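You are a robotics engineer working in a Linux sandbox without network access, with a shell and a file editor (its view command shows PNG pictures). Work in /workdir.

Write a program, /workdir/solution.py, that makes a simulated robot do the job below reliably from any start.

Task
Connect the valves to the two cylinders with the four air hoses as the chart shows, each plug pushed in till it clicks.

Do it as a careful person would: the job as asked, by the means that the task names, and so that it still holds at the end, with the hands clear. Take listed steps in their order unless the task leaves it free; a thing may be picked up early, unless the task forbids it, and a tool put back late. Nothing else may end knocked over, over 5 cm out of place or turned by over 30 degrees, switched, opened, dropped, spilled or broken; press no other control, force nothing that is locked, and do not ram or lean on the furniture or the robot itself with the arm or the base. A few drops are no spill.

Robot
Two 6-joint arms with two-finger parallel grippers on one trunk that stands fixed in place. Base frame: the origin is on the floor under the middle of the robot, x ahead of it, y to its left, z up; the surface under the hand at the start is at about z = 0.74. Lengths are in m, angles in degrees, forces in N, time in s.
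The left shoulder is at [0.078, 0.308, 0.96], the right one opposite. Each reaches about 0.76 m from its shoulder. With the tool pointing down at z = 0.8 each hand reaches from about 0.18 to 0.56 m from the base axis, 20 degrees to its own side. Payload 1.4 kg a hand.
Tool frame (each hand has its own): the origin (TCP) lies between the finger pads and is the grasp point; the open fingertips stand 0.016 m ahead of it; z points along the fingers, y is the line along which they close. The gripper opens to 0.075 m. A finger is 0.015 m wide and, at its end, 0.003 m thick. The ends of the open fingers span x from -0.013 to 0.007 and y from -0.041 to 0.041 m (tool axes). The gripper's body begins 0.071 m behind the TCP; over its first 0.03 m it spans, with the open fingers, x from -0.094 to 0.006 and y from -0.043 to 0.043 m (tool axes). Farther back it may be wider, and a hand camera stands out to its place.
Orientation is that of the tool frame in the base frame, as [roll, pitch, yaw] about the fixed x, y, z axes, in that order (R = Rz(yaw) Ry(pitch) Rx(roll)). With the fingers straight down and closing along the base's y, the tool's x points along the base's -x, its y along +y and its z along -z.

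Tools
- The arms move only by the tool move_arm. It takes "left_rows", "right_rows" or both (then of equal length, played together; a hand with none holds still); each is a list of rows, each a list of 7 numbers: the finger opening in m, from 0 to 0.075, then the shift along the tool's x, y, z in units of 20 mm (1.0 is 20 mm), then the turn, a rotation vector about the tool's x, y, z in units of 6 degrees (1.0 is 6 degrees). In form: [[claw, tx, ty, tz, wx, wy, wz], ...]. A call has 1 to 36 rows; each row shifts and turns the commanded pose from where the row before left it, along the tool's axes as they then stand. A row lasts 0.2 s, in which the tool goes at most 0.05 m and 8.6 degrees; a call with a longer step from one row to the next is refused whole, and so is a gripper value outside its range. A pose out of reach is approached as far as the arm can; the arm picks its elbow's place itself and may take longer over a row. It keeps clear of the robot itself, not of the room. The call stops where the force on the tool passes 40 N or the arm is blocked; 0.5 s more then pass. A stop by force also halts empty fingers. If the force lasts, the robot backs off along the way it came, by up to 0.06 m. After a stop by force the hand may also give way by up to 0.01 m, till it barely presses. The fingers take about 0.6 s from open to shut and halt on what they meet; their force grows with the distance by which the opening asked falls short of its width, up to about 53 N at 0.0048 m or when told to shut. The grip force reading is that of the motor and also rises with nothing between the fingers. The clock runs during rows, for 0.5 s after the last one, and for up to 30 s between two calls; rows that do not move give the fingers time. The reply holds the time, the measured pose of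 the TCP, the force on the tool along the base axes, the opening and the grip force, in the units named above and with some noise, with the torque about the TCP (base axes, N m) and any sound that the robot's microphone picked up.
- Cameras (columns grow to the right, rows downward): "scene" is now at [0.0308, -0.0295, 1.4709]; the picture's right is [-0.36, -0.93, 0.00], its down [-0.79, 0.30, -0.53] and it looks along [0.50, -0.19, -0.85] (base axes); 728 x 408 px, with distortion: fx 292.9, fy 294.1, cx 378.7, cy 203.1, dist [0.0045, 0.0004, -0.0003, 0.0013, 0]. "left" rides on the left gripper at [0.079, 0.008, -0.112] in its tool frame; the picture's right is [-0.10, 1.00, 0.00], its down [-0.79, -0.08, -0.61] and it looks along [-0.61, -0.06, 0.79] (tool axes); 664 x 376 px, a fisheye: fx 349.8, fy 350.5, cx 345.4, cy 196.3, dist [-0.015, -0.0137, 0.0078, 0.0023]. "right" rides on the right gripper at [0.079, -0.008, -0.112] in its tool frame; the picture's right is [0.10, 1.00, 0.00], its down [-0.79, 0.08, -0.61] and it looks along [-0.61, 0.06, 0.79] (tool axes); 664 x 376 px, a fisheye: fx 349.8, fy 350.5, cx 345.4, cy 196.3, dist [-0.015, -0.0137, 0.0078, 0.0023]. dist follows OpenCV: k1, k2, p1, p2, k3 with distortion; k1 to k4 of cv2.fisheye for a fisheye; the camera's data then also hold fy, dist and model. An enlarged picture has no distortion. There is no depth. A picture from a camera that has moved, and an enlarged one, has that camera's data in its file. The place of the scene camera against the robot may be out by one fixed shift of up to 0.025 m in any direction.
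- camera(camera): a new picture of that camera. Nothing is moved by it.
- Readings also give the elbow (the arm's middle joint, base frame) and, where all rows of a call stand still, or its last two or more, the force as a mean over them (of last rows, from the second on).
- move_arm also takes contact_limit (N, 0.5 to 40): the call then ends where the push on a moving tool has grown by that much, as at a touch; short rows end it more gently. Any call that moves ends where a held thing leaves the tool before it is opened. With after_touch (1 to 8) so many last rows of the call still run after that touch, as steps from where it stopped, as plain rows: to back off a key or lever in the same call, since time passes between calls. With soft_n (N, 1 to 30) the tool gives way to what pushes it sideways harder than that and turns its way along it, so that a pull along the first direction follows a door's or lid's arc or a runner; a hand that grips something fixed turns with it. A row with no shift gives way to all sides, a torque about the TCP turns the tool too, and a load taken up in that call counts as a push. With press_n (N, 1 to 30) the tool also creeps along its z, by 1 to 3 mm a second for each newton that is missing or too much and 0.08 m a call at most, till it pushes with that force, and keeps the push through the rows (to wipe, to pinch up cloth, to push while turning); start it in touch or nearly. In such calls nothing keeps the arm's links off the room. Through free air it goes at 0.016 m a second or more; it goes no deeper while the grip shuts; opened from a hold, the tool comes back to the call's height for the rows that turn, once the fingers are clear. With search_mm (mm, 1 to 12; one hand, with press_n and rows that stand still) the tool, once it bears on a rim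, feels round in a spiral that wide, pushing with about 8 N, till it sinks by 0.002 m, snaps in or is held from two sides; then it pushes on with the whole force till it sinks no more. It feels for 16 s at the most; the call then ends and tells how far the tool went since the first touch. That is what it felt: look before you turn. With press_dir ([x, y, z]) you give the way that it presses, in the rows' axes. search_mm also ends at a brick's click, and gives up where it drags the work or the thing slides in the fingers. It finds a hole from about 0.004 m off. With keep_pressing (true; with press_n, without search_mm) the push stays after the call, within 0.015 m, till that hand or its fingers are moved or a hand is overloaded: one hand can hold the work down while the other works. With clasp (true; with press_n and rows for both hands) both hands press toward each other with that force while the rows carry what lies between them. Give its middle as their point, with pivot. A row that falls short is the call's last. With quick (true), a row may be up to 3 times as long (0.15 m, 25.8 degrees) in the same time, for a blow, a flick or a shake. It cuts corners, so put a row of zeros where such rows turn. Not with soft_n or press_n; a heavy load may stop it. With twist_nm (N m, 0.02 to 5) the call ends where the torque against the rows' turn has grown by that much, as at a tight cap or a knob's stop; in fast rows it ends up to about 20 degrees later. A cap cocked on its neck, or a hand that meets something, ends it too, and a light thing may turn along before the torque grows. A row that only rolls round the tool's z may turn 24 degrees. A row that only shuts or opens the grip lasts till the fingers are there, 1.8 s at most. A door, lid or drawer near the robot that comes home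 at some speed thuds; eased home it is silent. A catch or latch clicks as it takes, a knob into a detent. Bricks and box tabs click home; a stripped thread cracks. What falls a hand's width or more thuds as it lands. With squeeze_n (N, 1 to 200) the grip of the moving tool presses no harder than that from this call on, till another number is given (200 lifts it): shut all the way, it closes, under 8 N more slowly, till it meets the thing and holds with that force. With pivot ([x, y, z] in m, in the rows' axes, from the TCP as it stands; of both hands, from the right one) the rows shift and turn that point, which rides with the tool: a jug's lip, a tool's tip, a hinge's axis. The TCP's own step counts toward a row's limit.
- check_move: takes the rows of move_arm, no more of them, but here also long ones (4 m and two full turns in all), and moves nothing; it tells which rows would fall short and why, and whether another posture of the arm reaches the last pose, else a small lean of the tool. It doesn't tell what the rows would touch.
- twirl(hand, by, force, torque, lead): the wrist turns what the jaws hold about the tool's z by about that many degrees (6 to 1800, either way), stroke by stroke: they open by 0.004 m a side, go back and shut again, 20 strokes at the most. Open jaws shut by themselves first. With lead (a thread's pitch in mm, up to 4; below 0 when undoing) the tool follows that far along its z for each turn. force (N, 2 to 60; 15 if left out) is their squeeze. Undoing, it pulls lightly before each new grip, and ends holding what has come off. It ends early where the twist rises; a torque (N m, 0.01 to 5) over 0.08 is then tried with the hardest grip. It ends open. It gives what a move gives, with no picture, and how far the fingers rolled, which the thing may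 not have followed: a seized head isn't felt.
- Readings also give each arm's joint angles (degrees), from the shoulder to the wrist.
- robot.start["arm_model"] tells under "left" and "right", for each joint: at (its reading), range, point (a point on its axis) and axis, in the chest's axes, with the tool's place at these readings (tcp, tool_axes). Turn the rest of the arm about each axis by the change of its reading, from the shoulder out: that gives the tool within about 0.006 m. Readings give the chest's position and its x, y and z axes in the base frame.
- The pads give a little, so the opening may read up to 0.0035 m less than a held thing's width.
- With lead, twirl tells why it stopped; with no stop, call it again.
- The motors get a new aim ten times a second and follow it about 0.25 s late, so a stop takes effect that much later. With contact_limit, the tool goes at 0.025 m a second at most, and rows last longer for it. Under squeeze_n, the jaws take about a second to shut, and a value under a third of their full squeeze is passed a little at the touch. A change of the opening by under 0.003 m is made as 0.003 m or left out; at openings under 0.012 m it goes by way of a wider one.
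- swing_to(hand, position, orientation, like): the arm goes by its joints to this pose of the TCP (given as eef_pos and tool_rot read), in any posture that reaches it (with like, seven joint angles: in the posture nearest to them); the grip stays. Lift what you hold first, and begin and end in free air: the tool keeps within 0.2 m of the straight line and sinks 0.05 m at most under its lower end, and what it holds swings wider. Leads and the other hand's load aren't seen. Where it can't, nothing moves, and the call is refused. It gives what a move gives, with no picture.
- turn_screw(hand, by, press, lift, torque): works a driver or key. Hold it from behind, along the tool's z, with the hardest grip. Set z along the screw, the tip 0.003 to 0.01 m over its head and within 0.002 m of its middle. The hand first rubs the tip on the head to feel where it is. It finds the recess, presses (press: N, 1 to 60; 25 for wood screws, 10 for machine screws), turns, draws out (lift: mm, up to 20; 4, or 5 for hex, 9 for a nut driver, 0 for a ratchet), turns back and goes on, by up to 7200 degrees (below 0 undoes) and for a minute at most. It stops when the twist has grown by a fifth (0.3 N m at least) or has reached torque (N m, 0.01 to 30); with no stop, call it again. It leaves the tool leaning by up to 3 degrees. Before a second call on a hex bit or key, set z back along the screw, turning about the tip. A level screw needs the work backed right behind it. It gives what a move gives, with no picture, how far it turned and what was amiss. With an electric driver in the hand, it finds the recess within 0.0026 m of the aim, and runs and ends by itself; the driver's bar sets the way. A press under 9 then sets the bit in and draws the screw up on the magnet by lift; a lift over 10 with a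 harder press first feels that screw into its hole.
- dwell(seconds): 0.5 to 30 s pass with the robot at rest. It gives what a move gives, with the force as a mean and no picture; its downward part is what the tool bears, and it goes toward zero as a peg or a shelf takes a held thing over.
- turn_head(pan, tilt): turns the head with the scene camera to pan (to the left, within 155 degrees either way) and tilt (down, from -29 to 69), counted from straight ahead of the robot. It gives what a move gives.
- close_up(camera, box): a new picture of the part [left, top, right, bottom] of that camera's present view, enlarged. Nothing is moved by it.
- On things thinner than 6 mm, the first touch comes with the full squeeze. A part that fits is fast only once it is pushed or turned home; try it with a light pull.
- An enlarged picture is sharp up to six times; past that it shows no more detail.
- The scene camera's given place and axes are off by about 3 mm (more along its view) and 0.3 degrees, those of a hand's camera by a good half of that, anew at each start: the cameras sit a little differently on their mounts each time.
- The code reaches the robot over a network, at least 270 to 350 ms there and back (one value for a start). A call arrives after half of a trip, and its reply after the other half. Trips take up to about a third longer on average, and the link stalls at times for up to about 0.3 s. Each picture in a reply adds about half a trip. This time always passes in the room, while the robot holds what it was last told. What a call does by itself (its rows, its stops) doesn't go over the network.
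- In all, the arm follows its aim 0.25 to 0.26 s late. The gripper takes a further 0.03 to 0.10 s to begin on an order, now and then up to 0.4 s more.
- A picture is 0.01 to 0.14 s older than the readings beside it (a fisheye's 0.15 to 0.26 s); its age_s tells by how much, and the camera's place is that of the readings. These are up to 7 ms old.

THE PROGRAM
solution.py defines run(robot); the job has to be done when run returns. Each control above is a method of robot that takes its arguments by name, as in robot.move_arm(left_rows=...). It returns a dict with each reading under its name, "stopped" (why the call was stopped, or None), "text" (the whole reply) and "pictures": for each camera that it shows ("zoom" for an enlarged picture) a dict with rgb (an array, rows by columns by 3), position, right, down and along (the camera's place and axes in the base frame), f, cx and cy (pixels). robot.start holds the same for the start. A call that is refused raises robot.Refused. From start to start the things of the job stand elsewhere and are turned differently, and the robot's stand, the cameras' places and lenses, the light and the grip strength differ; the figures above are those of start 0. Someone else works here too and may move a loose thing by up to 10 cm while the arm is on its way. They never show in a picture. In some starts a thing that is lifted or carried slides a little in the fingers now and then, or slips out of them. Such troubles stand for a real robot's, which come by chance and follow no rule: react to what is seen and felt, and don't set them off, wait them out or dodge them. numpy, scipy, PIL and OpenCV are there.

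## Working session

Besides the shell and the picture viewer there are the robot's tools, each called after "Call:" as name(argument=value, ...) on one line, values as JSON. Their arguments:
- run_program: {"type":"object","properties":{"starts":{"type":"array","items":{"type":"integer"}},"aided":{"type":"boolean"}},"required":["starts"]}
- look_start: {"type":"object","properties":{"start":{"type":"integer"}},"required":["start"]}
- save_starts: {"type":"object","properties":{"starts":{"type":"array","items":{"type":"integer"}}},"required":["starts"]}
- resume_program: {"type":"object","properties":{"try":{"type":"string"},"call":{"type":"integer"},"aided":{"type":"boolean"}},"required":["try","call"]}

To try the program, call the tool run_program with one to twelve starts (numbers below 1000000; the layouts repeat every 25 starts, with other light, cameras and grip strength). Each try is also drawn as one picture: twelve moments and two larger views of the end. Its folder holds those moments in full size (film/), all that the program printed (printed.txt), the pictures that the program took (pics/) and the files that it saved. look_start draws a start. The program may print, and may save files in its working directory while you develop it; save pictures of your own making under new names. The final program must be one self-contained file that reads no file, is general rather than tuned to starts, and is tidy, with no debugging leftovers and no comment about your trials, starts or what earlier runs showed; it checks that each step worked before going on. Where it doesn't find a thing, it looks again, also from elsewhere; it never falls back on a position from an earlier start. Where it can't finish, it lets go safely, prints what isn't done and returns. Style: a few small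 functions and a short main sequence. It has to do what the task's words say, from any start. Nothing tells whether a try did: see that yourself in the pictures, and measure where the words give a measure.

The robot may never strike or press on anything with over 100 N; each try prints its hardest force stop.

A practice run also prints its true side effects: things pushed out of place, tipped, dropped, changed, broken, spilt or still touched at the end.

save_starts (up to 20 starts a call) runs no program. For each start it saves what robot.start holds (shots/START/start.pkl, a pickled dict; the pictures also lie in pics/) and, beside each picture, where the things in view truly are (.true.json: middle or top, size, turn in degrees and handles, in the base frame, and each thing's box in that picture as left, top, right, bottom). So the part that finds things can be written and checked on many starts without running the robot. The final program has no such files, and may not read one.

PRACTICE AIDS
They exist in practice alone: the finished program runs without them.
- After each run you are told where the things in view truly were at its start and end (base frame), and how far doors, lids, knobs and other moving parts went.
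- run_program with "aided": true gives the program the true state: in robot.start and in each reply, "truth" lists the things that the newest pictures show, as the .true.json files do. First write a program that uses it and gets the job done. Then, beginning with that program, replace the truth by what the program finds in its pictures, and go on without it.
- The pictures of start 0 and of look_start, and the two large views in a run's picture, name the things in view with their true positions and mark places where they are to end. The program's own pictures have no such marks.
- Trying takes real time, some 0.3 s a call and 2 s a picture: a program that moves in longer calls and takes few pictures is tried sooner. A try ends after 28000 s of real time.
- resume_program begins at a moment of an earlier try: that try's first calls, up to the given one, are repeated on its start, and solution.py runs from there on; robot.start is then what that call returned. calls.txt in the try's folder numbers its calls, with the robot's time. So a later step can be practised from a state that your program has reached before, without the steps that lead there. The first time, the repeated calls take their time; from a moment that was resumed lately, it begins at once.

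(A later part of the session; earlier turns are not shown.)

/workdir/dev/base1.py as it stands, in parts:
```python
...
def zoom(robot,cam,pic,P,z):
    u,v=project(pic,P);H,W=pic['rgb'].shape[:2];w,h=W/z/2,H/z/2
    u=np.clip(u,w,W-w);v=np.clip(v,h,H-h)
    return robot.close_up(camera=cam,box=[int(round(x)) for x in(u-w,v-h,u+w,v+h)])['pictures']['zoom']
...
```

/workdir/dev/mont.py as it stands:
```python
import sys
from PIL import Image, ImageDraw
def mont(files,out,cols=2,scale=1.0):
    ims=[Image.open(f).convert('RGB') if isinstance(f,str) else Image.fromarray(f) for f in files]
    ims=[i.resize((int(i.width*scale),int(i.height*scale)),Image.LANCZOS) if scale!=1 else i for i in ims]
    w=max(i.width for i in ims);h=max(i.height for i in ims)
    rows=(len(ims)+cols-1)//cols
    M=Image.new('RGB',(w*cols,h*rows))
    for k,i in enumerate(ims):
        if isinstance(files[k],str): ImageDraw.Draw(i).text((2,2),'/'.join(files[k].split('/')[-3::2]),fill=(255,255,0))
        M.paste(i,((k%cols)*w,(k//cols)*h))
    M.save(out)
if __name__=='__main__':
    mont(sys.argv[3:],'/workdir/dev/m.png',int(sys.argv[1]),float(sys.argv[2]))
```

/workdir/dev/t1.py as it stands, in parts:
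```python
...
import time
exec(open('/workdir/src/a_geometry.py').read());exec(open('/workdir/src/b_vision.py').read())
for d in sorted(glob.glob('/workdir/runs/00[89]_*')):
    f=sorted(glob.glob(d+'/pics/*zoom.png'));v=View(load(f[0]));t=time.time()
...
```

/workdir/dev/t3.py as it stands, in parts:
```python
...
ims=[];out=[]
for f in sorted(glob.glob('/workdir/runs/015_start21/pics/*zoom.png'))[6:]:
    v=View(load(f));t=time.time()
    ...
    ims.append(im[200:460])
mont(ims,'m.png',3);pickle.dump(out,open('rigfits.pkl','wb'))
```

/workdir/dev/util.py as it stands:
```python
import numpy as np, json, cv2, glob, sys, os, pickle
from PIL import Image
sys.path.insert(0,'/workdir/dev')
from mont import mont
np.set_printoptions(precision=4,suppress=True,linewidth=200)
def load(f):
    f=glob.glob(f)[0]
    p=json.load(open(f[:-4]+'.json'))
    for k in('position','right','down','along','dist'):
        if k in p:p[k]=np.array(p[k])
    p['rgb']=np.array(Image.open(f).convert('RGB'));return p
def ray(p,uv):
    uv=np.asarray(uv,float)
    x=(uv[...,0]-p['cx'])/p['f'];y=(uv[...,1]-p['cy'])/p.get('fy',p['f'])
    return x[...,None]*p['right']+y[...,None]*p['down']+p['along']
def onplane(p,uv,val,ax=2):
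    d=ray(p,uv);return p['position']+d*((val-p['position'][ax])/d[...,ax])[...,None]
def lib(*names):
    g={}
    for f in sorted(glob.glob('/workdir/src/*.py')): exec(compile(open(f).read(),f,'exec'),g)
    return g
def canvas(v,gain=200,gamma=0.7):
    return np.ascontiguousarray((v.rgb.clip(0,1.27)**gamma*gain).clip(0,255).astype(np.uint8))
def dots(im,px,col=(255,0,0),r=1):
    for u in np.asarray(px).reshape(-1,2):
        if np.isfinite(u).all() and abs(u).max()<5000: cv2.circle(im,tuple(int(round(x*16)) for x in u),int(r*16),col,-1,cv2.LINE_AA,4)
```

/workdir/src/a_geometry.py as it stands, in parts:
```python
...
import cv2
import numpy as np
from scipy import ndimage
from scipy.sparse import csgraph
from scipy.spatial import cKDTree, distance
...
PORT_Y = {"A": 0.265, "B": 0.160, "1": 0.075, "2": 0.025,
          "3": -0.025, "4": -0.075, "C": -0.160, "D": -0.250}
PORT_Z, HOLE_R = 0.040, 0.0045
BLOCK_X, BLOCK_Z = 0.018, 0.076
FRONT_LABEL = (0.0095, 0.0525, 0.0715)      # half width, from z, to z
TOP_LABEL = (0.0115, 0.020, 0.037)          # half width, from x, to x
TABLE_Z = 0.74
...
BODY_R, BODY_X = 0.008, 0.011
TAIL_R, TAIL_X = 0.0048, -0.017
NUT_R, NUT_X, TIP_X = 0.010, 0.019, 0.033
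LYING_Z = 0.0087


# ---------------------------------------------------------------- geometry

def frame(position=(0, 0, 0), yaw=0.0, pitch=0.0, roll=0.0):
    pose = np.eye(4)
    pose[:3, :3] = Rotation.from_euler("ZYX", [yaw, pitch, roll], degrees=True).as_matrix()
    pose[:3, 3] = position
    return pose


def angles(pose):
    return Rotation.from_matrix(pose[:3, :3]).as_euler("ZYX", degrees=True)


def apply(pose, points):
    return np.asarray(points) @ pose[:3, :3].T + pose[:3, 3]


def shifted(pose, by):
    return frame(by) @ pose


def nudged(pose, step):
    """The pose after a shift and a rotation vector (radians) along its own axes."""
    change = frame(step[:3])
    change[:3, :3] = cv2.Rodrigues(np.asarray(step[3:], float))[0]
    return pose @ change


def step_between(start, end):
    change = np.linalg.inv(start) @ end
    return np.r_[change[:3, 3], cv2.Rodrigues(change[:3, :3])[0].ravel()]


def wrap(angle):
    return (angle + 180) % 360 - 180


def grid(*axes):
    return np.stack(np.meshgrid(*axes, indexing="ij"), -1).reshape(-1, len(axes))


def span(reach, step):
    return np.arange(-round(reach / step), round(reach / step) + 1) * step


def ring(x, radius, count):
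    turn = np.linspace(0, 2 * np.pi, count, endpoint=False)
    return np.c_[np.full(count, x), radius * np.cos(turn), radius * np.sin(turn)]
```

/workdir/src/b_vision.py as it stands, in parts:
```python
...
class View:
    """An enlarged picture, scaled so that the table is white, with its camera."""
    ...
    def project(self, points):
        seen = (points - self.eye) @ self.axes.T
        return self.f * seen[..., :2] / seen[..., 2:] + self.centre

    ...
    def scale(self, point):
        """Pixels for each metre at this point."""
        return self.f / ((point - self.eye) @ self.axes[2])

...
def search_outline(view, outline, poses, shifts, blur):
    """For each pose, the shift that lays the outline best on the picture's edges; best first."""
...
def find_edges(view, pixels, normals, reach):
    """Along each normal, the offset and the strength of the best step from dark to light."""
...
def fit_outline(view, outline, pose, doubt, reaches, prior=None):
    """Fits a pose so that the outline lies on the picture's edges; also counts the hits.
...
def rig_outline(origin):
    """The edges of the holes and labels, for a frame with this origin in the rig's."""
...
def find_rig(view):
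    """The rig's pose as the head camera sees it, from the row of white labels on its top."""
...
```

View /workdir/dev/m.png

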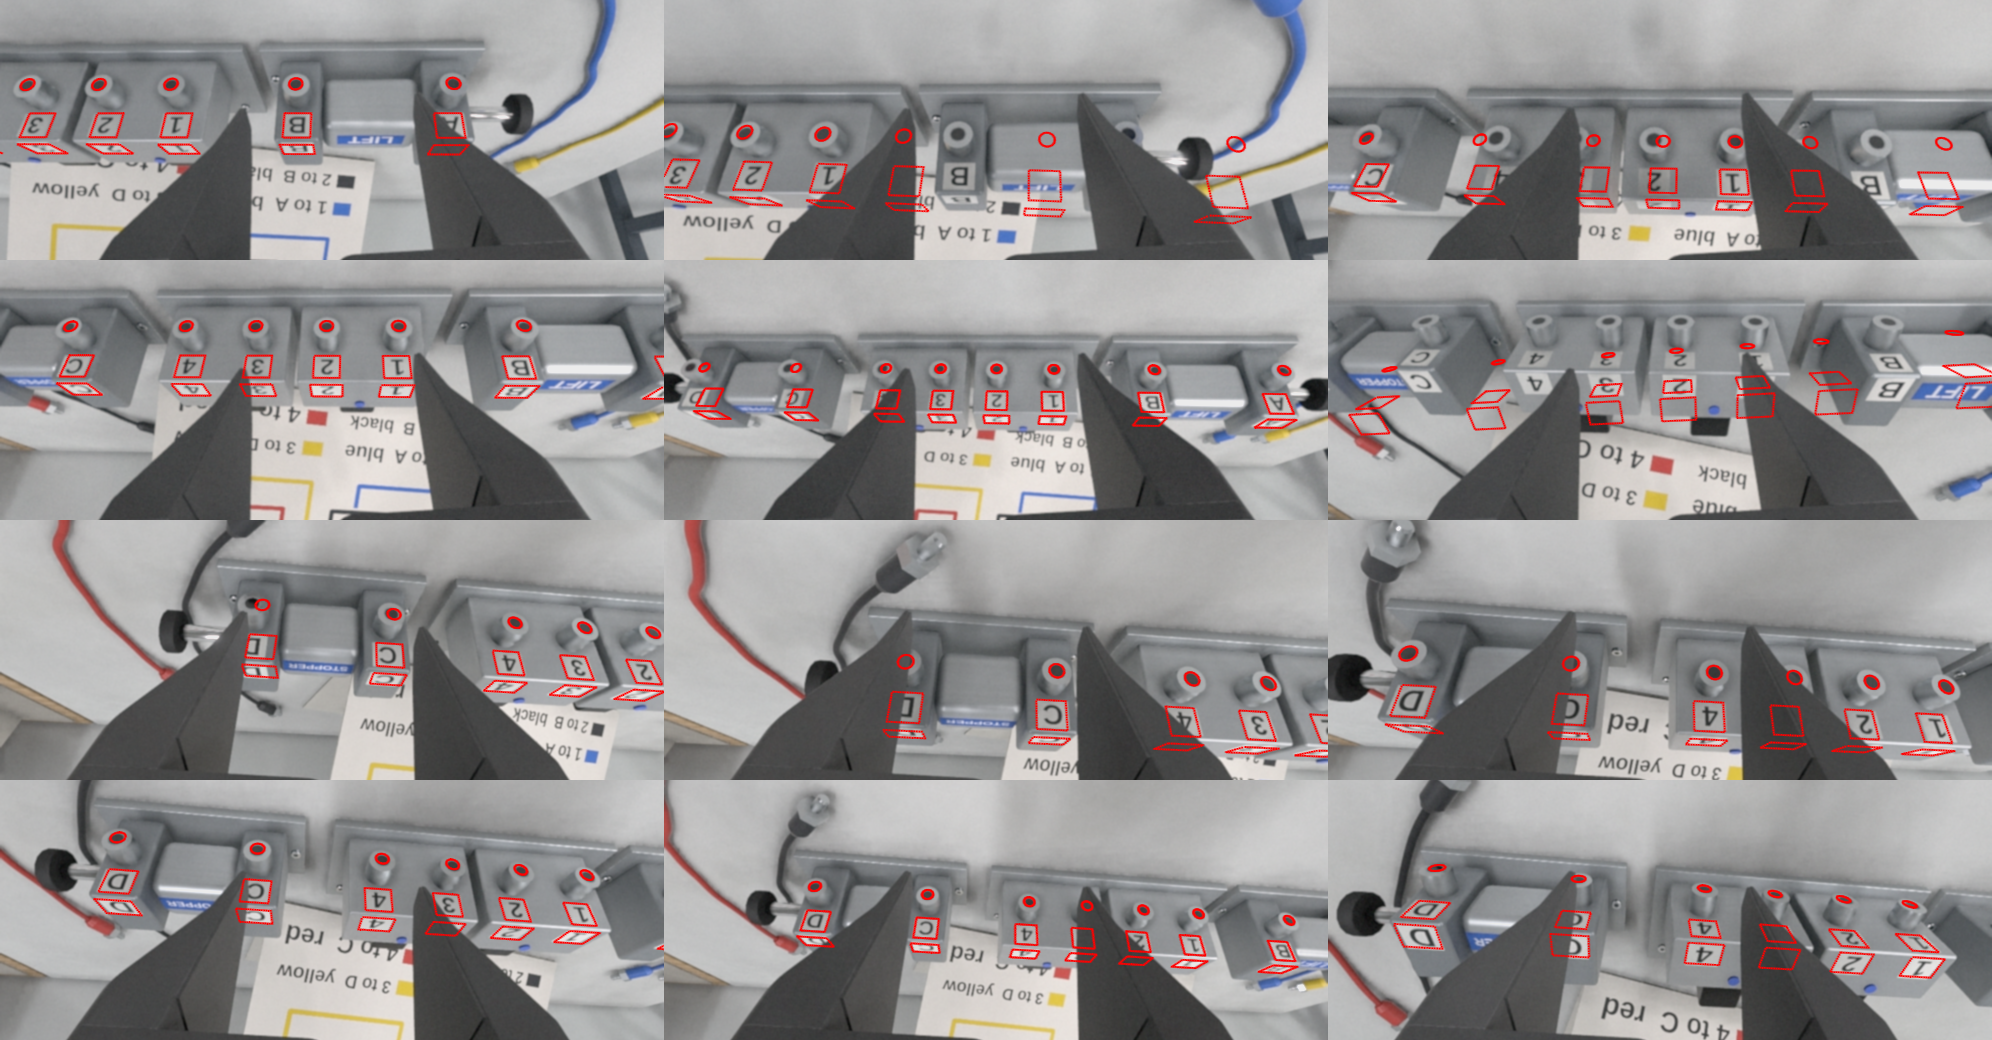

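```bash
cd /workdir/dev; cat > t4.py <<'EOF'
from util import *
from scipy.optimize import least_squares
globals().update(lib())
F=pickle.load(open('rigfits.pkl','rb'))
views=[];poses=[]
for k,(f,p) in enumerate(F):
    v=View(load(f));p0=F[3][1] if k<6 else p
    o=np.array([0,v.eye[1]+0.03,0.04])
    fo=search_outline(v,rig_outline(o),[p0@frame(o)],grid(span(0.02,0.001),span(0.02,0.001))@v.axes[:2],0.0015)
    p,h=fit_outline(v,rig_outline(o),fo[0][0],(0.02,0.02,0.02,4,4,4),(0.005,0.004,0.003,0.002,0.001));print(h)
    views.append(v);poses.append(p@frame(-o))
nh=len(views)
for d in sorted(glob.glob('/workdir/runs/00[89]_*'))[:5]:
    f=sorted(glob.glob(d+'/pics/*zoom.png'));rig,_=find_rig(View(load(f[0])))
    for g in f[3:5]:
        v=View(load(g));views.append(v);poses.append(fit_outline(v,rig_outline(np.zeros(3)),rig,(0.01,0.01,0.01,.1,.1,1),(0.003,0.002))[0])
names='A B 2 3 C D hr bx w1 z0 z1 w2 x0 x1 bz'.split()
P=np.array([.265,.16,.025,-.025,-.16,-.25,.0045,.018,.0095,.0525,.0715,.0115,.02,.037,.076])
def model(P):
    A,B,y2,y3,C,D,hr,bx,w1,z0,z1,w2,x0,x1,bz=P;pts=[];nr=[]
    t=np.linspace(.15,.85,6)[:,None]
    for y in (A,B,.075,y2,y3,-.075,C,D):
        r=ring(0,1,20);pts.append(r*hr+[0,y,.04]);nr.append(np.roll(r,-5,0))
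        for c in ([(bx,-w1,z0),(bx,-w1,z1),(bx,w1,z1),(bx,w1,z0)],[(x0,-w2,bz),(x1,-w2,bz),(x1,w2,bz),(x0,w2,bz)]):
            c=np.array(c)+[0,y,0]
            for i in range(4): pts.append(c[i]*(1-t)+c[(i+1)%4]*t);nr.append(np.tile(c[(i+1)%4]-c[i],(6,1)))
    return np.vstack(pts),np.vstack(nr)
for reach in (0.002,0.0015,0.001,0.001):
    pts,tg=model(P);obs=[]
    for v,p in zip(views,poses):
        px=v.project(apply(p,pts));d=v.project(apply(p,pts+1e-4*tg))-px;d/=np.linalg.norm(d,axis=1)[:,None]
        n=d[:,::-1]*[1,-1]
        if (n[0]@(px[0]-px[10]))<0:n=-n
        off,st=find_edges(v,px,n,reach*v.scale(apply(p,[0,v.eye[1],0.04])));obs.append((n,(px*n).sum(1)+off,st))
    def res(x):
        pts,_=model(x[:15]/1000)
        return np.concatenate([st*((v.project(apply(nudged(p,x[15+6*i:21+6*i]/1000),pts))*n).sum(1)-e) for i,(v,p,(n,e,st)) in enumerate(zip(views,poses,obs))]+[x[15+6*nh:].reshape(-1,6)[:,3:5].ravel()*3,x[15:]*0.001])
    r=least_squares(res,np.r_[P*1000,np.zeros(6*len(views))],loss='cauchy',f_scale=0.3,max_nfev=15)
    P=r.x[:15]/1000;poses=[nudged(p,r.x[15+6*i:21+6*i]/1000) for i,p in enumerate(poses)]
    print(dict(zip(names,(P*1000).round(2).tolist())))
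for p in poses: print(p[:3,3],angles(p).round(1))
EOF
time python3 t4.py
```

```text
295.42577056557906
258.62064033789653
343.9867186050018
442.81014865395593
516.9173823840699
133.10831328771573
317.01066714879414
248.88332660714738
321.9452612724351
372.3996687367128
405.0543618778613
285.08163342658617
{'A': 265.36, 'B': 160.19, '2': 24.97, '3': -25.01, 'C': -160.19, 'D': -250.36, 'hr': 4.41, 'bx': 16.22, 'w1': 10.04, 'z0': 52.9, 'z1': 71.1, 'w2': 11.08, 'x0': 18.58, 'x1': 38.42, 'bz': 74.66}
{'A': 265.1, 'B': 160.04, '2': 24.99, '3': -24.99, 'C': -160.02, 'D': -250.08, 'hr': 4.43, 'bx': 16.35, 'w1': 10.06, 'z0': 52.62, 'z1': 70.82, 'w2': 11.07, 'x0': 18.82, 'x1': 38.75, 'bz': 74.14}
{'A': 265.08, 'B': 160.04, '2': 24.99, '3': -24.99, 'C': -160.02, 'D': -250.08, 'hr': 4.44, 'bx': 16.39, 'w1': 10.06, 'z0': 52.57, 'z1': 70.74, 'w2': 11.07, 'x0': 18.86, 'x1': 38.81, 'bz': 74.06}
{'A': 265.08, 'B': 160.03, '2': 24.99, '3': -24.99, 'C': -160.02, 'D': -250.08, 'hr': 4.44, 'bx': 16.39, 'w1': 10.06, 'z0': 52.56, 'z1': 70.73, 'w2': 11.07, 'x0': 18.87, 'x1': 38.81, 'bz': 74.05}
[ 0.4625 -0.0313  0.7203] [-3.4  3.4  2.8]
[ 0.4654 -0.0332  0.7199] [-3.5  3.3  2.7]
[ 0.4788 -0.0287  0.7288] [-3.3  2.8  3.7]
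[ 0.4755 -0.0249  0.7294] [-3.3  2.7  3.6]
[ 0.4771 -0.0266  0.726 ] [-3.3  2.1  4. ]
[ 0.4623 -0.0041  0.7188] [-3.7  0.4  2.3]
[ 0.4781 -0.0424  0.738 ] [-0.3 -0.6 -1. ]
[ 0.4783 -0.0418  0.7378] [-0.3 -0.6 -1. ]
[ 0.4779 -0.0416  0.7408] [-0.3 -0.8 -0.9]
[ 0.4783 -0.0424  0.7411] [-0.3 -0.8 -0.9]
[ 0.4791 -0.0431  0.7411] [-0.3 -1.2 -0.9]
[ 0.4773 -0.0439  0.7414] [-0.  -0.6 -1. ]
[ 0.4636 -0.0788  0.7505] [-0.2 -0.1  0. ]
[ 0.4641 -0.0789  0.7497] [-0.2 -0.   0.1]
[ 0.4841 -0.0367  0.7466] [-0.1 -0.1  0.1]
[ 0.4845 -0.0365  0.7459] [ 0.  -0.   0.3]
[0.4918 0.0513 0.7502] [ 0.  -0.1  0. ]
[0.4914 0.0511 0.7509] [-0. -0. -0.]
[ 0.4667 -0.0905  0.7471] [ 0.  -0.1  0. ]
[ 0.4661 -0.0905  0.748 ] [ 0.  -0.1 -0. ]
[ 0.4599 -0.0836  0.7546] [ 0.2 -0.1  0. ]
[ 0.4589 -0.0834  0.7562] [ 0.2 -0.1 -0. ]
real	0m36.465s
user	0m45.820s
sys	0m1.625s
```

```bash
cd /workdir && python3 - <<'EOF'
s=open('src/a_geometry.py').read()
s=s.replace("""PORT_Z, HOLE_R = 0.040, 0.0045
BLOCK_X, BLOCK_Z = 0.018, 0.076
FRONT_LABEL = (0.0095, 0.0525, 0.0715)      # half width, from z, to z
TOP_LABEL = (0.0115, 0.020, 0.037)          # half width, from x, to x""","""PORT_Z, HOLE_R = 0.040, 0.00445
BLOCK_X, BLOCK_Z = 0.0164, 0.074
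FRONT_LABEL = (0.010, 0.0526, 0.0707)       # half width, from z, to z
TOP_LABEL = (0.011, 0.0188, 0.0388)         # half width, from x, to x""")
open('src/a_geometry.py','w').write(s)
EOF
cat > src/b_vision.py <<'EOF'
# ---------------------------------------------------------------- pictures

class View:
    """An enlarged picture, scaled so that the table is white, with its camera in a frame."""

    def __init__(self, picture, origin=np.eye(4)):
        self.eye = apply(inv(origin), picture["position"])
        self.axes = np.array([picture["right"], picture["down"], picture["along"]]) @ origin[:3, :3]
        self.f, self.centre = picture["f"], np.array([picture["cx"], picture["cy"]]) - 0.5
        rgb = cv2.GaussianBlur(picture["rgb"].astype(np.float32), (0, 0), 0.7) + 1
        least = rgb.min(2)
        self.rgb = rgb / np.median(rgb[least >= np.percentile(least, 70)], 0)
        self.grey = self.rgb.min(2)         # plugs of every colour are dark in it

    def project(self, points):
        seen = (points - self.eye) @ self.axes.T
        return self.f * seen[..., :2] / seen[..., 2:] + self.centre

    def on_level(self, pixels, z):
        rays = np.c_[(pixels - self.centre) / self.f, np.ones(len(pixels))] @ self.axes
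        return self.eye + rays * (z - self.eye[2]) / rays[:, 2:]

    def scale(self, point):
        """Pixels for each metre at this point."""
        return self.f / ((point - self.eye) @ self.axes[2])

    def farther(self, pose, by):
        return shifted(pose, by * unit(pose[:3, 3] - self.eye))

    def across(self, reach, step):
        """A grid of shifts in the picture's plane."""
        return grid(span(reach, step), span(reach, step)) @ self.axes[:2]

    def mask(self, colour):
        red, green, blue = np.moveaxis(self.rgb + 0.03, 2, 0)
        if colour == "blue":
            return (blue > 1.6 * red) & (blue > 1.3 * green)
        if colour == "red":
            return (red > 1.7 * green) & (red > 1.7 * blue)
        if colour == "yellow":
            return (green > 1.5 * blue) & (red > green) & (red < 1.6 * green)
        top = self.rgb.max(2)
        return (top < 0.42) & (top + 0.03 < 1.45 * (self.grey + 0.03))


def sample(image, pixels, outside=np.nan):
    flat = pixels.reshape(-1, pixels.shape[-2], 2).astype(np.float32)
    values = cv2.remap(image.astype(np.float32), flat, None, cv2.INTER_LINEAR, borderValue=outside)
    return values.reshape(pixels.shape[:-1])


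def edge_field(image, blur):
    """The direction from dark to light at each pixel, fading where there is no edge."""
    slopes = np.array(np.gradient(cv2.GaussianBlur(np.float32(image), (0, 0), blur))[::-1]) * blur
    return slopes / np.sqrt((slopes ** 2).sum(0) + 0.03 ** 2)


def search_outline(view, field, outline, poses, shifts):
    """Each pose, shifted so that the outline lies best on the edges, and its score; best first."""
    found = []
    for pose in poses:
        points, normals = outline(view, pose)
        keep = np.linspace(0, len(points) - 1, min(len(points), 150)).astype(int)
        pixels = view.project(apply(pose, points[keep]) + shifts[:, None])
        scores = sum(sample(field[k], pixels, 0) @ normals[keep, k] for k in (0, 1)) / len(keep)
        found.append((shifted(pose, shifts[scores.argmax()]), scores.max()))
    return sorted(found, key=lambda match: -match[1])


def find_edges(view, pixels, normals, reach):
    """Along each normal, the offset and the strength of the best step from dark to light."""
    offsets = span(max(reach, 2.5), 0.5)
    lines = pixels[:, None] + offsets[:, None] * normals[:, None]
    along = normals[:, None, ::-1] * [1, -1]
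    profile = np.mean([sample(view.grey, lines + k * along) for k in (-1.5, 0, 1.5)], 0)
    slope = np.nan_to_num(ndimage.gaussian_filter1d(profile, 2, axis=1, order=1, mode="nearest"))
    before, at, after = slope[:, :-2], slope[:, 1:-1], slope[:, 2:]
    peaks = np.where((at > before) & (at >= after), at, 0).clip(0)
    nearness = 1 - 0.6 * np.abs(offsets[1:-1]) / offsets[-1]
    pick = np.arange(len(pixels)), (np.sqrt(peaks) * nearness).argmax(1)
    fraction = 0.5 * (before - after)[pick] / np.minimum((before + after - 2 * at)[pick], -1e-9)
    strength = peaks[pick] / (np.nan_to_num(profile[:, 1:-1][pick]) + 0.15)
    return offsets[1:-1][pick[1]] + 0.5 * fraction.clip(-1, 1), (strength / 0.015 - 0.4).clip(0, 1)


def fit_outline(view, outline, pose, doubt, reaches, prior=None):
    """Fits a pose so that the outline lies on the picture's edges; also counts the hits.

    doubt is how far the prior may be off along and about its own axes (m, degrees).
    """
    prior = pose if prior is None else prior
    pull = np.diag(np.r_[doubt[:3], np.radians(doubt[3:])] ** -2.0)
    scale = view.scale(pose[:3, 3])
    for reach in reaches:
        points, normals = outline(view, pose)

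        def across(p):
            return (view.project(apply(p, points)) * normals).sum(1)

        offsets, strength = find_edges(view, view.project(apply(pose, points)), normals,
                                       reach * scale)
        edges, spread = across(pose) + offsets, max(0.7, 0.25 * reach * scale)
        for _ in range(4):
            miss = edges - across(pose)
            slopes = np.array([across(nudged(pose, 1e-5 * e)) - across(pose)
                               for e in np.eye(6)]) / 1e-5
            weighted = slopes * strength / (1 + (miss / spread) ** 2) / (2 * spread) ** 2
            pose = nudged(pose, np.linalg.solve(weighted @ slopes.T + pull,
                                                weighted @ miss + pull @ step_between(pose, prior)))
    return pose, (strength * np.exp(-0.5 * (miss / spread) ** 2)).sum()


def along_contour(view, pose, corners, spacing):
    """Points along a closed convex contour, with their outward normals in the picture."""
    pixels = view.project(apply(pose, corners))
    sides = np.roll(pixels, -1, 0) - pixels
    lengths = norm(sides, axis=1) + 1e-9
    normals = sides[:, ::-1] * [1, -1] / lengths[:, None]
    normals *= np.sign(cv2.contourArea(pixels.astype(np.float32), True))
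    step = spacing * view.scale(apply(pose, corners[0]))
    places = np.interp(np.arange(step / 2, lengths.sum(), step), np.r_[0, lengths.cumsum()],
                       np.arange(len(corners) + 1))
    side, share = places.astype(int), (places % 1)[:, None]
    return corners[side] * (1 - share) + np.roll(corners, -1, 0)[side] * share, normals[side]


def best(fits):
    return max(fits, key=lambda fit: fit[1])


# ---------------------------------------------------------------- seeing the rig

def rig_outline(origin):
    """The edges of the holes and labels, for a frame with this origin in the rig's."""
    def outline(view, pose):
        (w1, z0, z1), (w2, x0, x1) = FRONT_LABEL, TOP_LABEL
        shapes = [(ring(0, HOLE_R, 24) + [0, 0, PORT_Z], 0.0008, 1),
                  ([(BLOCK_X, -w1, z0), (BLOCK_X, w1, z0), (BLOCK_X, w1, z1), (BLOCK_X, -w1, z1)],
                   0.0015, -1),
                  ([(x0, -w2, BLOCK_Z), (x0, w2, BLOCK_Z), (x1, w2, BLOCK_Z), (x1, -w2, BLOCK_Z)],
                   0.0015, -1)]
        points, normals = [], []
        for y, (corners, spacing, light) in itertools.product(PORT_Y.values(), shapes):
            p, n = along_contour(view, pose, np.add(corners, [0, y, 0]) - origin, spacing)
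            points.append(p)
            normals.append(light * n)
        return np.vstack(points), np.vstack(normals)
    return outline


def find_rig(view):
    """The rig's pose as the head camera sees it, from the row of white labels on its top."""
    width, x0, x1 = TOP_LABEL
    size = 2 * int(0.004 * view.scale(np.array([0.5, 0, TABLE_Z]))) + 1
    plain = cv2.morphologyEx(view.grey, cv2.MORPH_CLOSE, np.ones((size, size)))
    lettered = cv2.GaussianBlur((plain - view.grey) * plain.clip(0, 1), (0, 0), size / 2)
    labels = np.array([((x0 + x1) / 2, y, BLOCK_Z) for y in PORT_Y.values()])
    around = np.array([(0, 0, 0), (0, 2 * width, 0), (0, -2 * width, 0), (x1 - x0, 0, 0)])
    points, weights = (labels[:, None] + around).reshape(-1, 3), np.tile([3, -1, -1, -1], len(labels))

    def match(pose, shifts):
        scores = sample(lettered, view.project(apply(pose, points) + shifts[:, None]), 0) @ weights
        return shifted(pose, shifts[scores.argmax()]), scores.max()

    rig, _ = best(match(frame((0.5, 0, TABLE_Z + z), yaw), grid(span(0.12, 0.004), span(0.22, 0.004), [0]))
                  for yaw, z in grid(span(15, 1.5), span(0.02, 0.02)))
    rig, _ = best(match(view.farther(rig, by) @ frame(yaw=yaw), view.across(0.006, 0.001))
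                  for yaw, by in grid(span(1.5, 0.3), span(0.025, 0.005)))
    return fit_outline(view, rig_outline(np.zeros(3)), rig, (0.01, 0.01, 0.02, 0.01, 0.01, 2),
                       (0.004, 0.003, 0.002))


def find_port(view, port, reach):
    """The pose of a port that is expected at this pose, from the whole row of ports."""
    outline = rig_outline(port[:3, 3])
    field = edge_field(view.grey, 0.0015 * view.scale(port[:3, 3]))
    poses = [view.farther(port, by) @ frame(yaw=yaw, roll=roll)
             for by, yaw, roll in grid(span(0.6 * reach, 0.01), span(6, 3), span(6, 2))]
    return best(fit_outline(view, outline, pose, (0.02, 0.02, 0.02, 4, 4, 4),
                            (0.005, 0.004, 0.003, 0.002, 0.001))
                for pose, _ in search_outline(view, field, outline, poses, view.across(reach, 0.002))[:5])


# ---------------------------------------------------------------- seeing a plug

def plug_outline(view, pose):
    """The edge of a plug's coloured part: its body, and its image in the back of the nut."""
    rings = np.vstack([ring(TAIL_X, TAIL_R, 32), ring(-BODY_X, BODY_R, 48), ring(BODY_X, BODY_R, 48)])
    hull = cv2.convexHull(view.project(apply(pose, rings)).astype(np.float32), returnPoints=False)
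    points, normals = along_contour(view, pose, rings[hull.ravel()], 0.0006)
    eye = apply(inv(pose), view.eye)
    toward = unit(eye * [0, 1, 1])
    sideways = np.cross([1, 0, 0], toward)
    hidden_from = BODY_X - 0.001 - 0.005 * abs(eye[0]) / norm(eye[1:])
    keep = (points[:, 0] < hidden_from) & (np.abs(points @ sideways) > TAIL_R)
    nut, nut_normals = along_contour(view, pose, ring(BODY_X, NUT_R, 6), 0.0004)
    nut_keep = (nut @ toward > 0) & (np.abs(nut @ sideways) < 0.7 * BODY_R)
    ahead = np.diff(view.project(apply(pose, [(0, 0, 0), (BODY_X, 0, 0)])), axis=0)
    nut_normals *= np.sign(nut_normals @ ahead.T)
    return np.vstack([points[keep], nut[nut_keep]]), np.vstack([normals[keep], nut_normals[nut_keep]])


def fit_plug(view, colour, poses, shifts, doubt):
    """The plug's pose near one of these shifted poses, and the share of its edge that is seen."""
    field = edge_field(-0.1 * view.mask(colour), 0.001 * view.scale(poses[0][:3, 3]))
    pose, hits = best(
        fit_outline(view, plug_outline, pose @ frame(roll=roll), doubt, (0.002, 0.0015, 0.001, 0.0006, 0.0004))
        for pose, _ in search_outline(view, field, plug_outline, poses, shifts)[:3] for roll in (-20, 0, 20))
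    return pose, hits / len(plug_outline(view, pose)[0])


def find_loose_plug(view, colour, guess, reach):
    poses = [view.farther(guess, by) @ frame(yaw=yaw)
             for by, yaw in grid(span(0.6 * reach, 0.012), span(900 * reach, 6))]
    pose, seen = fit_plug(view, colour, poses, view.across(reach, 0.0015), (0.02, 0.02, 0.02, 20, 8, 10))
    return frame(pose[:3, 3], *angles(pose)[:2]), seen


def find_held_plug(view, colour, guess):
    poses = [guess @ frame(pitch=pitch) for pitch in span(28, 4)]
    pose, seen = fit_plug(view, colour, poses, view.across(0.009, 0.0005), (0.004, 0.004, 0.004, 20, 5, 1))
    return pose @ frame(roll=-angles(inv(guess) @ pose)[2]), seen


EOF
python3 - <<'EOF'
s=open('/workdir/src/a_geometry.py').read()
s=s.replace("import numpy as np\n","import numpy as np\nfrom numpy.linalg import inv, norm\n").replace("np.linalg.inv(","inv(")
s=s.replace("def wrap(","def unit(vector):\n    return vector / norm(vector)\n\n\ndef wrap(")
open('/workdir/src/a_geometry.py','w').write(s)
EOF
cd dev; cat > t2.py <<'EOF'
from util import *
import time
globals().update(lib())
D='/workdir/runs/014_start21/pics/'
st=pickle.load(open('/workdir/shots/21/start.pkl','rb'))
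def camf(p):
    T=np.eye(4);T[:3,:3]=np.array([p['right'],p['down'],p['along']]).T;T[:3,3]=p['position'];return T
X=inv(camf(st['pictures']['left']))@frame(st['left_eef_pos'],*st['left_tool_rot'][::-1])
ims=[]
for n,col,c,yaw,held in [('008','black',[0.433,-0.286,0.749],137,0),('029','blue',[0.395,0.258,0.749],-128,0),('049','blue',[0.307,0.046,0.749],-101,0),('053','blue',[0.311,0.049,0.745],-101,1),('062','blue',[0.435,0.032,0.783],0,1)]:
    pic=load(D+n+'_zoom.png');v=View(pic);t=time.time()
    p0=frame(c,yaw)@frame((-0.008,0,0))
    p2,h=find_held_plug(v,col,p0) if held else find_loose_plug(v,col,p0,0.03)
    print(n,h,(p2[:3,3]-p0[:3,3])*1000,angles(p2),time.time()-t,v.scale(p2[:3,3]))
    if held: r=inv(camf(pic)@X)@p2;print(r[:3,3],angles(r))
    im=canvas(v);dots(im,v.project(apply(p2,plug_outline(v,p2)[0])))
    dots(im,v.project(apply(p2,np.vstack([ring(TIP_X-.0012,0.004,20),ring(-BODY_X,BODY_R,24),ring(TAIL_X,TAIL_R,16)]))),(0,255,0),1.5)
    ims.append(im)
mont(ims,'m.png',3)
print(st['arm_model']['left'], [k for k in st])
EOF
python3 t2.py
```

```text
008 0.9305512848995445 [ 1.4262 -2.9878 -3.8947] [136.7328   1.4928   0.    ] 0.4510538578033447 5382.139960234965
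029 0.929681763755893 [ -3.6592   6.1    -10.6397] [-132.1237   -1.2778    0.    ] 0.4343302249908447 5290.226788791876
049 0.8739959792423644 [ 3.2491  1.6025 -9.9133] [-104.1247   -4.9242    0.    ] 0.4021589756011963 5621.253955102904
053 0.7081289526035184 [ 0.3678  0.4062 -3.1072] [-103.3474   -0.277     0.    ] 0.26729583740234375 11782.628994394561
[0.0041 0.002  0.0135] [-177.2177  -25.1098  178.5946]
062 0.492421267772216 [ 4.2362  2.8902 -3.1941] [ 0.134 15.402 -0.   ] 0.2576775550842285 12116.27271864266
[0.0044 0.0027 0.0101] [-179.7883  -40.8205  179.9297]
{'at': [-29.27, 5.62, 0.0, 87.56, 86.38, 90.64, -28.93], 'range': [[-148.0, 173.0], [-88.0, 118.0], [0.0, 0.0], [2.0, 175.0], [-88.0, 88.0], [2.0, 178.0], [-118.0, 118.0]], 'point': [[0.06, 0.3, -0.0409], [0.0775, 0.3098, 0.0], [0.0775, 0.3098, 0.0], [0.1, 0.3224, 0.2627], [0.3163, 0.4437, 0.309], [0.3512, 0.4633, 0.2353], [0.3168, 0.4444, 0.1997]], 'axis': [[0.0, 0.0, -1.0], [-0.489, 0.8723, 0.0], [0.0, 0.0, 0.0], [-0.489, 0.8723, 0.0], [-0.489, 0.8723, 0.0], [0.8723, 0.489, 0.0076], [-0.0011, -0.0135, 0.9999]], 'slides': [False, False, False, False, False, False, False], 'tcp': [0.273, 0.4459, 0.0687], 'tool_axes': [[-1.0, -0.006, -0.0012], [-0.006, 0.9999, 0.0135], [0.0011, 0.0135, -0.9999]]} ['stopped', 'text', 't', 'left_eef_pos', 'left_tool_rot', 'left_wrist_force', 'left_torque', 'left_finger_gap', 'left_grip_force', 'left_joint angles', 'left_elbow', 'right_eef_pos', 'right_tool_rot', 'right_wrist_force', 'right_torque', 'right_finger_gap', 'right_grip_force', 'right_joint angles', 'right_elbow', 'chest position', 'chest axes', 'head pan, tilt', 'pictures', 'arm_model']
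```

View /workdir/dev/m.png

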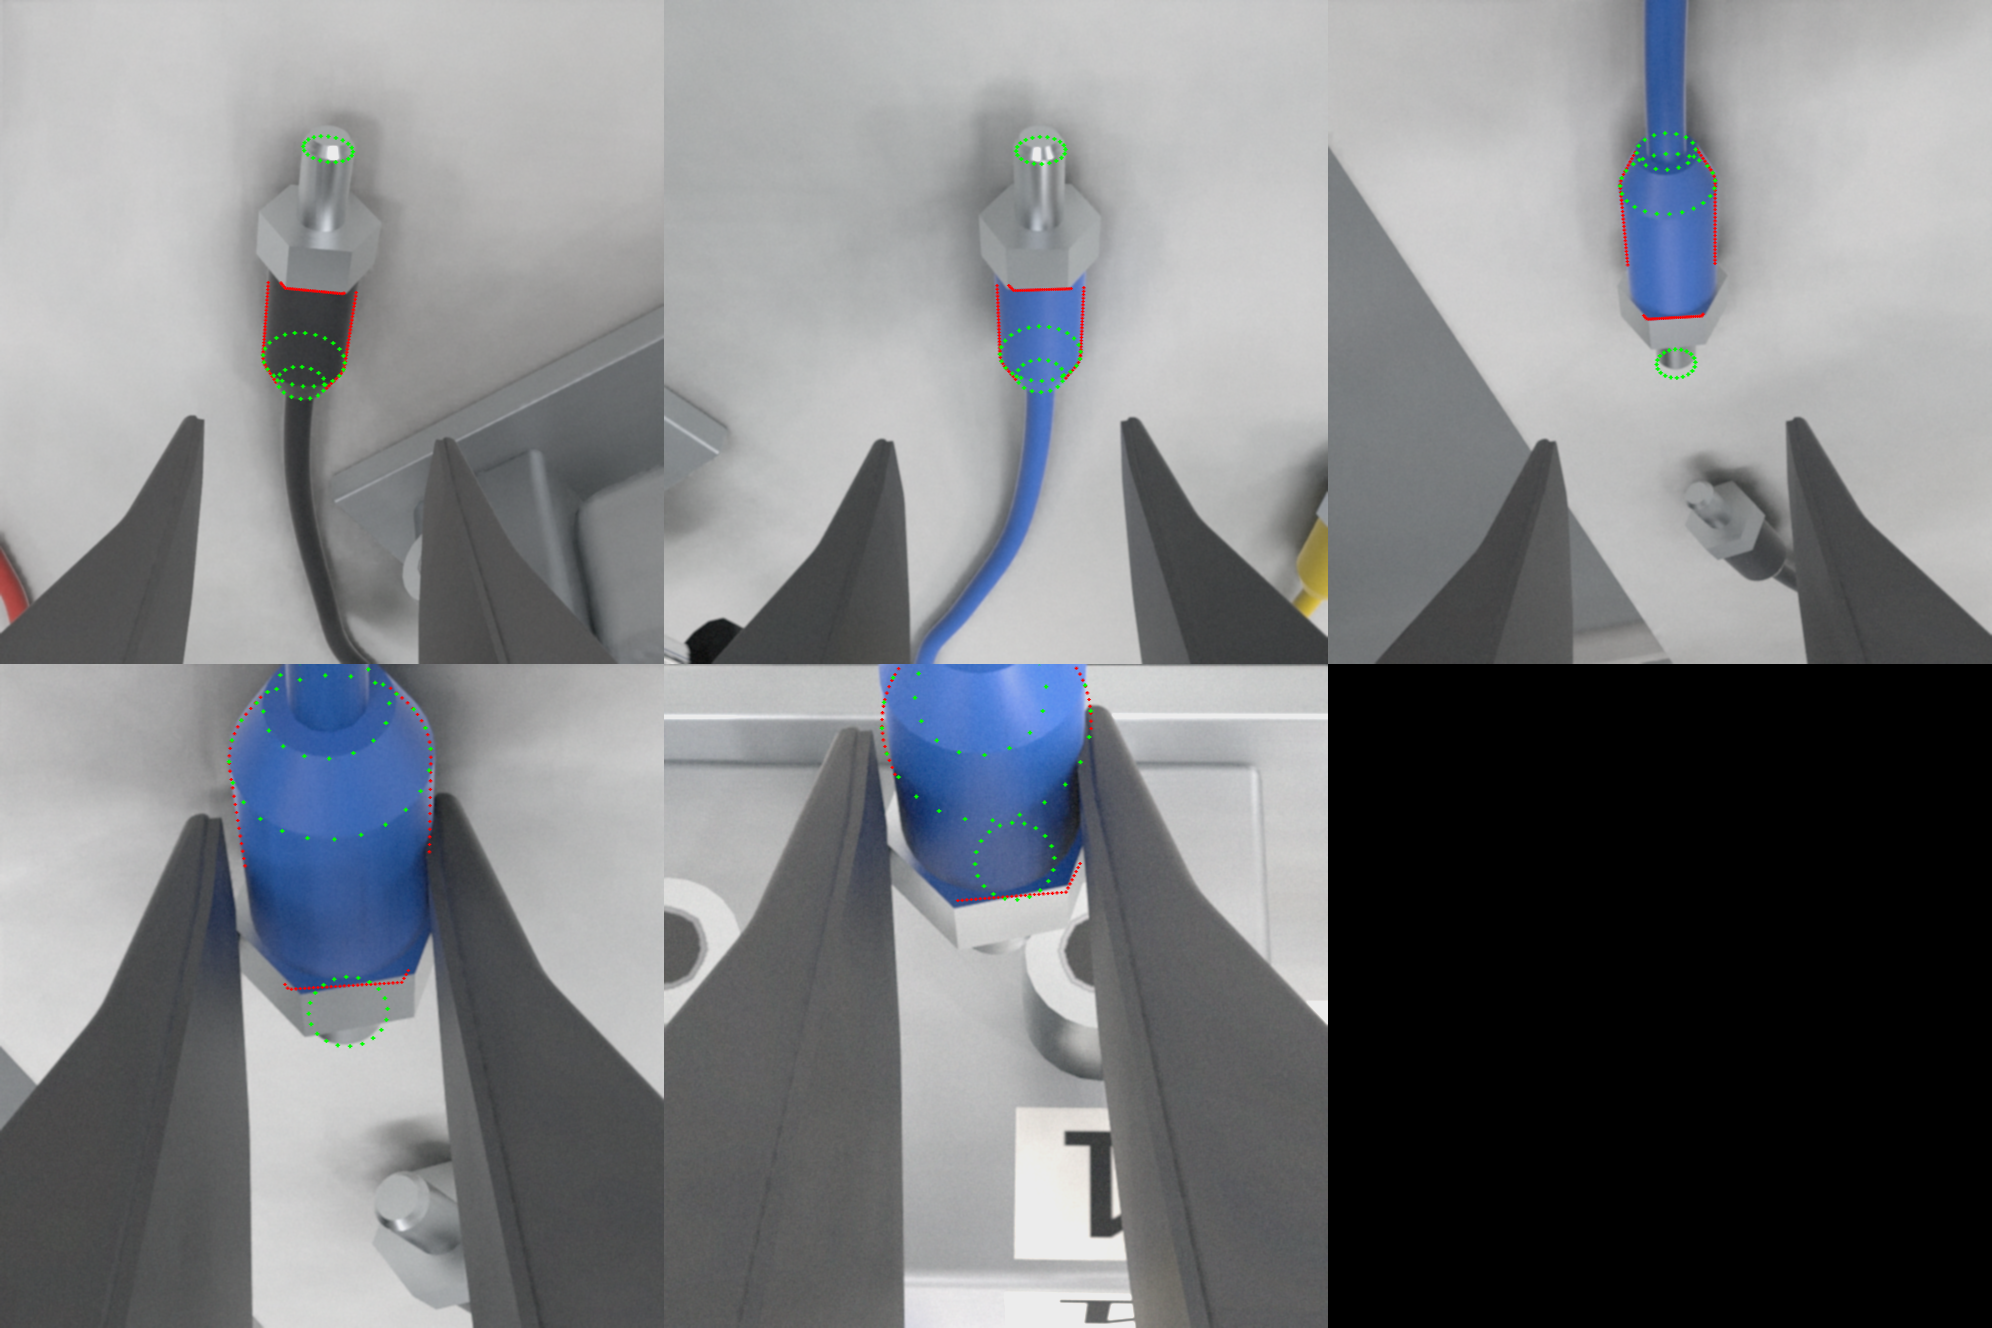

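```bash
cd /workdir && cat > src/c_arm.py <<'EOF'
# ---------------------------------------------------------------- the arms

class Setback(Exception):
    """A step didn't work; the table is looked at anew before anything else is tried."""


def close_up(robot, camera, direction, times):
    """An enlarged picture round a direction that is given in the camera's axes."""
    lens = robot.start["pictures"][camera]
    off_axis = np.arctan2(norm(direction[:2]), direction[2])
    radius = lens["f"] * (off_axis if lens.get("model") == "fisheye" else np.tan(off_axis))
    size = np.array(lens["rgb"].shape[1::-1])
    half = size / times / 2
    middle = np.clip([lens["cx"], lens["cy"]] + radius * unit(direction[:2]), half, size - half)
    box = [int(round(edge)) for edge in (*(middle - half), *(middle + half))]
    return robot.close_up(camera=camera, box=box)["pictures"]["zoom"]


def tool(position, yaw=0.0, tilt=0.0):
    """The hand with its fingers down, heading along yaw, the fingertips tilted ahead."""
    return frame(position, yaw, 180 - tilt)


def heading(hand):
    return np.degrees(np.arctan2(-hand[0, 1], hand[1, 1]))


class Arm:
    """One arm. Its methods take and give poses in the frame `origin`, the rig's once it is known."""

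    def __init__(self, robot, side):
        self.robot, self.side, self.sign = robot, side, 1 if side == "left" else -1
        self.origin = np.eye(4)
        self.read(robot.start)
        self.aim, self.opening = self.reading, OPEN
        self.camera = View(robot.start["pictures"][side], self.reading)
        model = robot.start["arm_model"][side]
        self.chest = from_axes(robot.start["chest position"], robot.start["chest axes"])
        self.hand = from_axes(model["tcp"], model["tool_axes"])
        real = np.any(model["axis"], axis=1)
        self.axes, self.pivots = np.array(model["axis"])[real], np.array(model["point"])[real]
        self.zero, self.limits = np.radians(model["at"])[real], np.radians(model["range"])[real]

    def read(self, reply):
        self.reading = frame(reply[self.side + "_eef_pos"], *reply[self.side + "_tool_rot"][::-1])
        self.gap = reply[self.side + "_finger_gap"]
        self.force = np.array(reply[self.side + "_wrist_force"])
        self.text = reply["text"]

    @property
    def pose(self):
        return inv(self.origin) @ self.reading

    def forward(self, joints):
        """The hand's pose at these joint angles, and its Jacobian."""
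        link, axes, pivots = inv(self.origin) @ self.chest, [], []
        for axis, pivot, angle in zip(self.axes, self.pivots, joints - self.zero):
            axes.append(link[:3, :3] @ axis)
            pivots.append(apply(link, pivot))
            turn = cv2.Rodrigues(axis * angle)[0]
            link = link @ from_axes(pivot - turn @ pivot, turn.T)
        hand = link @ self.hand
        return hand, np.hstack([np.cross(axes, hand[:3, 3] - pivots), axes]).T

    def joints(self, hand):
        """The joint angles for this pose, or None if it isn't well within reach."""
        joints = np.radians([0, 30, 100, 45, 90, 0])
        for _ in range(15):
            now, jacobian = self.forward(joints)
            miss = (step_between(now, hand).reshape(2, 3) @ now[:3, :3].T).ravel()
            if np.abs(miss).max() < 1e-4:
                spare = np.degrees(np.minimum(joints - self.limits[:, 0], self.limits[:, 1] - joints))
                return joints if (spare > JOINT_SPARE).all() else None
            step = jacobian.T @ np.linalg.solve(jacobian @ jacobian.T + 1e-4 * np.eye(6), miss)
            joints += step * min(1, 0.7 / np.abs(step).max())
        return None

    def pushing(self, hand, force):
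        """The aim at which the soft joints keep this pose while they push with this force."""
        joints = self.joints(hand)
        if joints is None:
            raise Setback("out of reach")
        return self.forward(joints + force @ self.forward(joints)[1][:3] / STIFFNESS)[0]

    def move(self, *poses, speed=0.15, opening=None, rest=0, **options):
        self.opening = self.opening if opening is None else opening
        steps = []
        for pose in poses:
            whole = step_between(self.aim, self.origin @ pose)
            count = max(1, int(np.ceil(max(norm(whole[:3]) / speed / 0.2, norm(whole[3:]) / 0.12))))
            way = [nudged(self.aim, whole * k / count) for k in range(count + 1)]
            steps += [step_between(a, b) for a, b in zip(way, way[1:])]
            self.aim = way[-1]
        rows = [[self.opening, *(step / ROW_UNITS).tolist()] for step in steps + [np.zeros(6)] * rest]
        for first in range(0, len(rows), 36):
            reply = self.robot.move_arm(**{self.side + "_rows": rows[first:first + 36]}, **options)
            self.read(reply)
            if reply["stopped"] or "out of reach" in self.text:
                self.aim = self.reading
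                raise Setback(f"the {self.side} arm stopped: {reply['stopped'] or 'out of reach'}")

    def settle(self, pose, within, speed=0.05):
        """Goes to a pose and takes out what the joints' friction leaves."""
        aim = pose
        for _ in range(5):
            self.move(aim, speed=speed)
            miss = step_between(self.pose, pose)
            if norm(miss[:3]) < within or norm(step_between(aim, pose)[:3]) > 0.006:
                break
            aim = nudged(aim, 0.85 * miss)

    def look(self, point, times):
        direction = self.camera.axes @ (apply(inv(self.pose), point) - self.camera.eye)
        return View(close_up(self.robot, self.side, direction, times), self.origin)

    def travel(self, goal, height, **options):
        """Goes up to a height, across, and down to the goal; the wrist turns by way of ahead."""
        start, end = (shifted(p, (0, 0, max(0, height - p[2, 3]))) for p in (self.pose, goal))
        middle = tool((start + end)[:3, 3] / 2, (heading(start) + heading(end)) / 2,
                      np.degrees(np.arcsin(-(start + end)[2, 0] / 2)))
        self.move(start, middle, end, goal, **options)

    def park(self):
        """Goes aside, out of the head camera's view."""
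        self.travel(inv(self.origin) @ tool((0.2, self.sign * 0.56, 1.0)), SAFE_Z, speed=0.22)


EOF
python3 - <<'EOF'
s=open('/workdir/src/a_geometry.py').read()
s=s.replace('''def angles(''','''def from_axes(position, axes):
    pose = np.eye(4)
    pose[:3, :3], pose[:3, 3] = np.transpose(axes), position
    return pose


def angles(''')
s=s.replace('''    return frame(by) @ pose''','''    return from_axes(by, np.eye(3)) @ pose''')
s=s.replace('''    change = frame(step[:3])
    change[:3, :3] = cv2.Rodrigues(np.asarray(step[3:], float))[0]
    return pose @ change''','''    return pose @ from_axes(step[:3], cv2.Rodrigues(step[3:])[0].T)''')
s=s.replace('''LYING_Z = 0.0087
''','''LYING_Z = 0.0087

# The arms.
ROW_UNITS = np.repeat([0.02, np.radians(6)], 3)
STIFFNESS = np.array([70, 80, 80, 10, 10, 25])      # N m per radian, from the shoulder out
JOINT_SPARE = np.array([5, 5, 25, 5, 5, 3])
OPEN, SAFE_Z = 0.034, 0.15
''')
open('/workdir/src/a_geometry.py','w').write(s)
EOF
cat > dev/x1.py <<'EOF'
np.set_printoptions(precision=4,suppress=True,linewidth=200)
def show(p): return f"{(p[:3,3]*1000).round(1)} {angles(p).round(1)}"
GRIP=tool((-0.008,0,0.0105),0,25); BACK=tool((0.001,0,0.0105),180,15)
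def level(p): return frame(p[:3,3],angles(p)[0])
def true_plugs(robot,arm,col):
    r=robot.camera(camera='scene')
    L=[inv(arm.origin)@frame(t['centre'],t['yaw']+90)@frame((-0.008,0,0)) for t in r['truth'] if t['name']==col+' hose plug']
    return sorted(L,key=lambda p:p[0,3])
def pick(arm,col,plug,grip):
    arm.travel(shifted(level(plug)@grip,(0,0,0.04)),SAFE_Z,opening=OPEN)
    plug,s=find_loose_plug(arm.look(plug[:3,3],3),col,plug,0.03);print(show(plug),s)
    arm.move(shifted(level(plug)@grip,(0,0,0.014)),speed=0.08)
    plug,s=find_loose_plug(arm.look(plug[:3,3],4),col,plug,0.008);print(show(plug),s)
    arm.settle(level(plug)@grip,0.0015)
    print('F',arm.force,show(inv(level(plug))@arm.pose))
    arm.move(opening=0,rest=1);print('gap',arm.gap,arm.force)
    arm.move(shifted(arm.pose,(0,0,0.04)));print('gap',arm.gap,arm.force)
def run(robot):
    arms=[Arm(robot,s) for s in('left','right')]
    for a in arms: a.origin=frame((0.478,-0.04,0.74));a.park()
    robot.turn_head(pan=0,tilt=55)
    arm=arms[0];col='blue'
    pick(arm,col,true_plugs(robot,arm,col)[0],BACK)
    arm.travel(tool((-0.17,0.10,0.022),80,15),0.06)
    arm.move(opening=OPEN,rest=1);arm.park()
    pick(arm,col,true_plugs(robot,arm,col)[0],GRIP)
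    port=frame((0,PORT_Y['1'],PORT_Z));tip=frame((TIP_X,0,0))
    arm.travel(port@frame((-0.035,0,0.025))@inv(tip)@GRIP,0.06)
    seen,h=find_port(arm.look(port[:3,3],1.3),port,0.03);print('port',show(seen),h)
    held=inv(GRIP)
    for d in (0.015,0.006,0.006,0.006):
        v=arm.look(apply(arm.pose@held,(0.03,0,0.005)),3.6)
        p,s=find_held_plug(v,col,arm.pose@held);held=inv(arm.pose)@p;print('held',show(GRIP@held),s)
        print('tip in port',show(inv(seen)@p@tip))
        arm.settle(seen@frame((-d,0,0))@inv(tip)@inv(held),0.0004)
        print(' settled',show(inv(seen)@arm.pose@held@tip))
        seen,h=fit_outline(arm.look(seen[:3,3],1.3),rig_outline(port[:3,3]),seen,(0.003,0.003,0.003,.5,.5,.5),(0.004,0.003,0.002,0.001));print('port',show(seen),h)
    print('tip in port',show(inv(seen)@arm.pose@held@tip))
    print(repr(dict(aim=arm.aim.tolist(),seen=seen.tolist(),held=held.tolist())))
EOF
cat src/*.py dev/x1.py > solution.py
```

```text
(no output)
```

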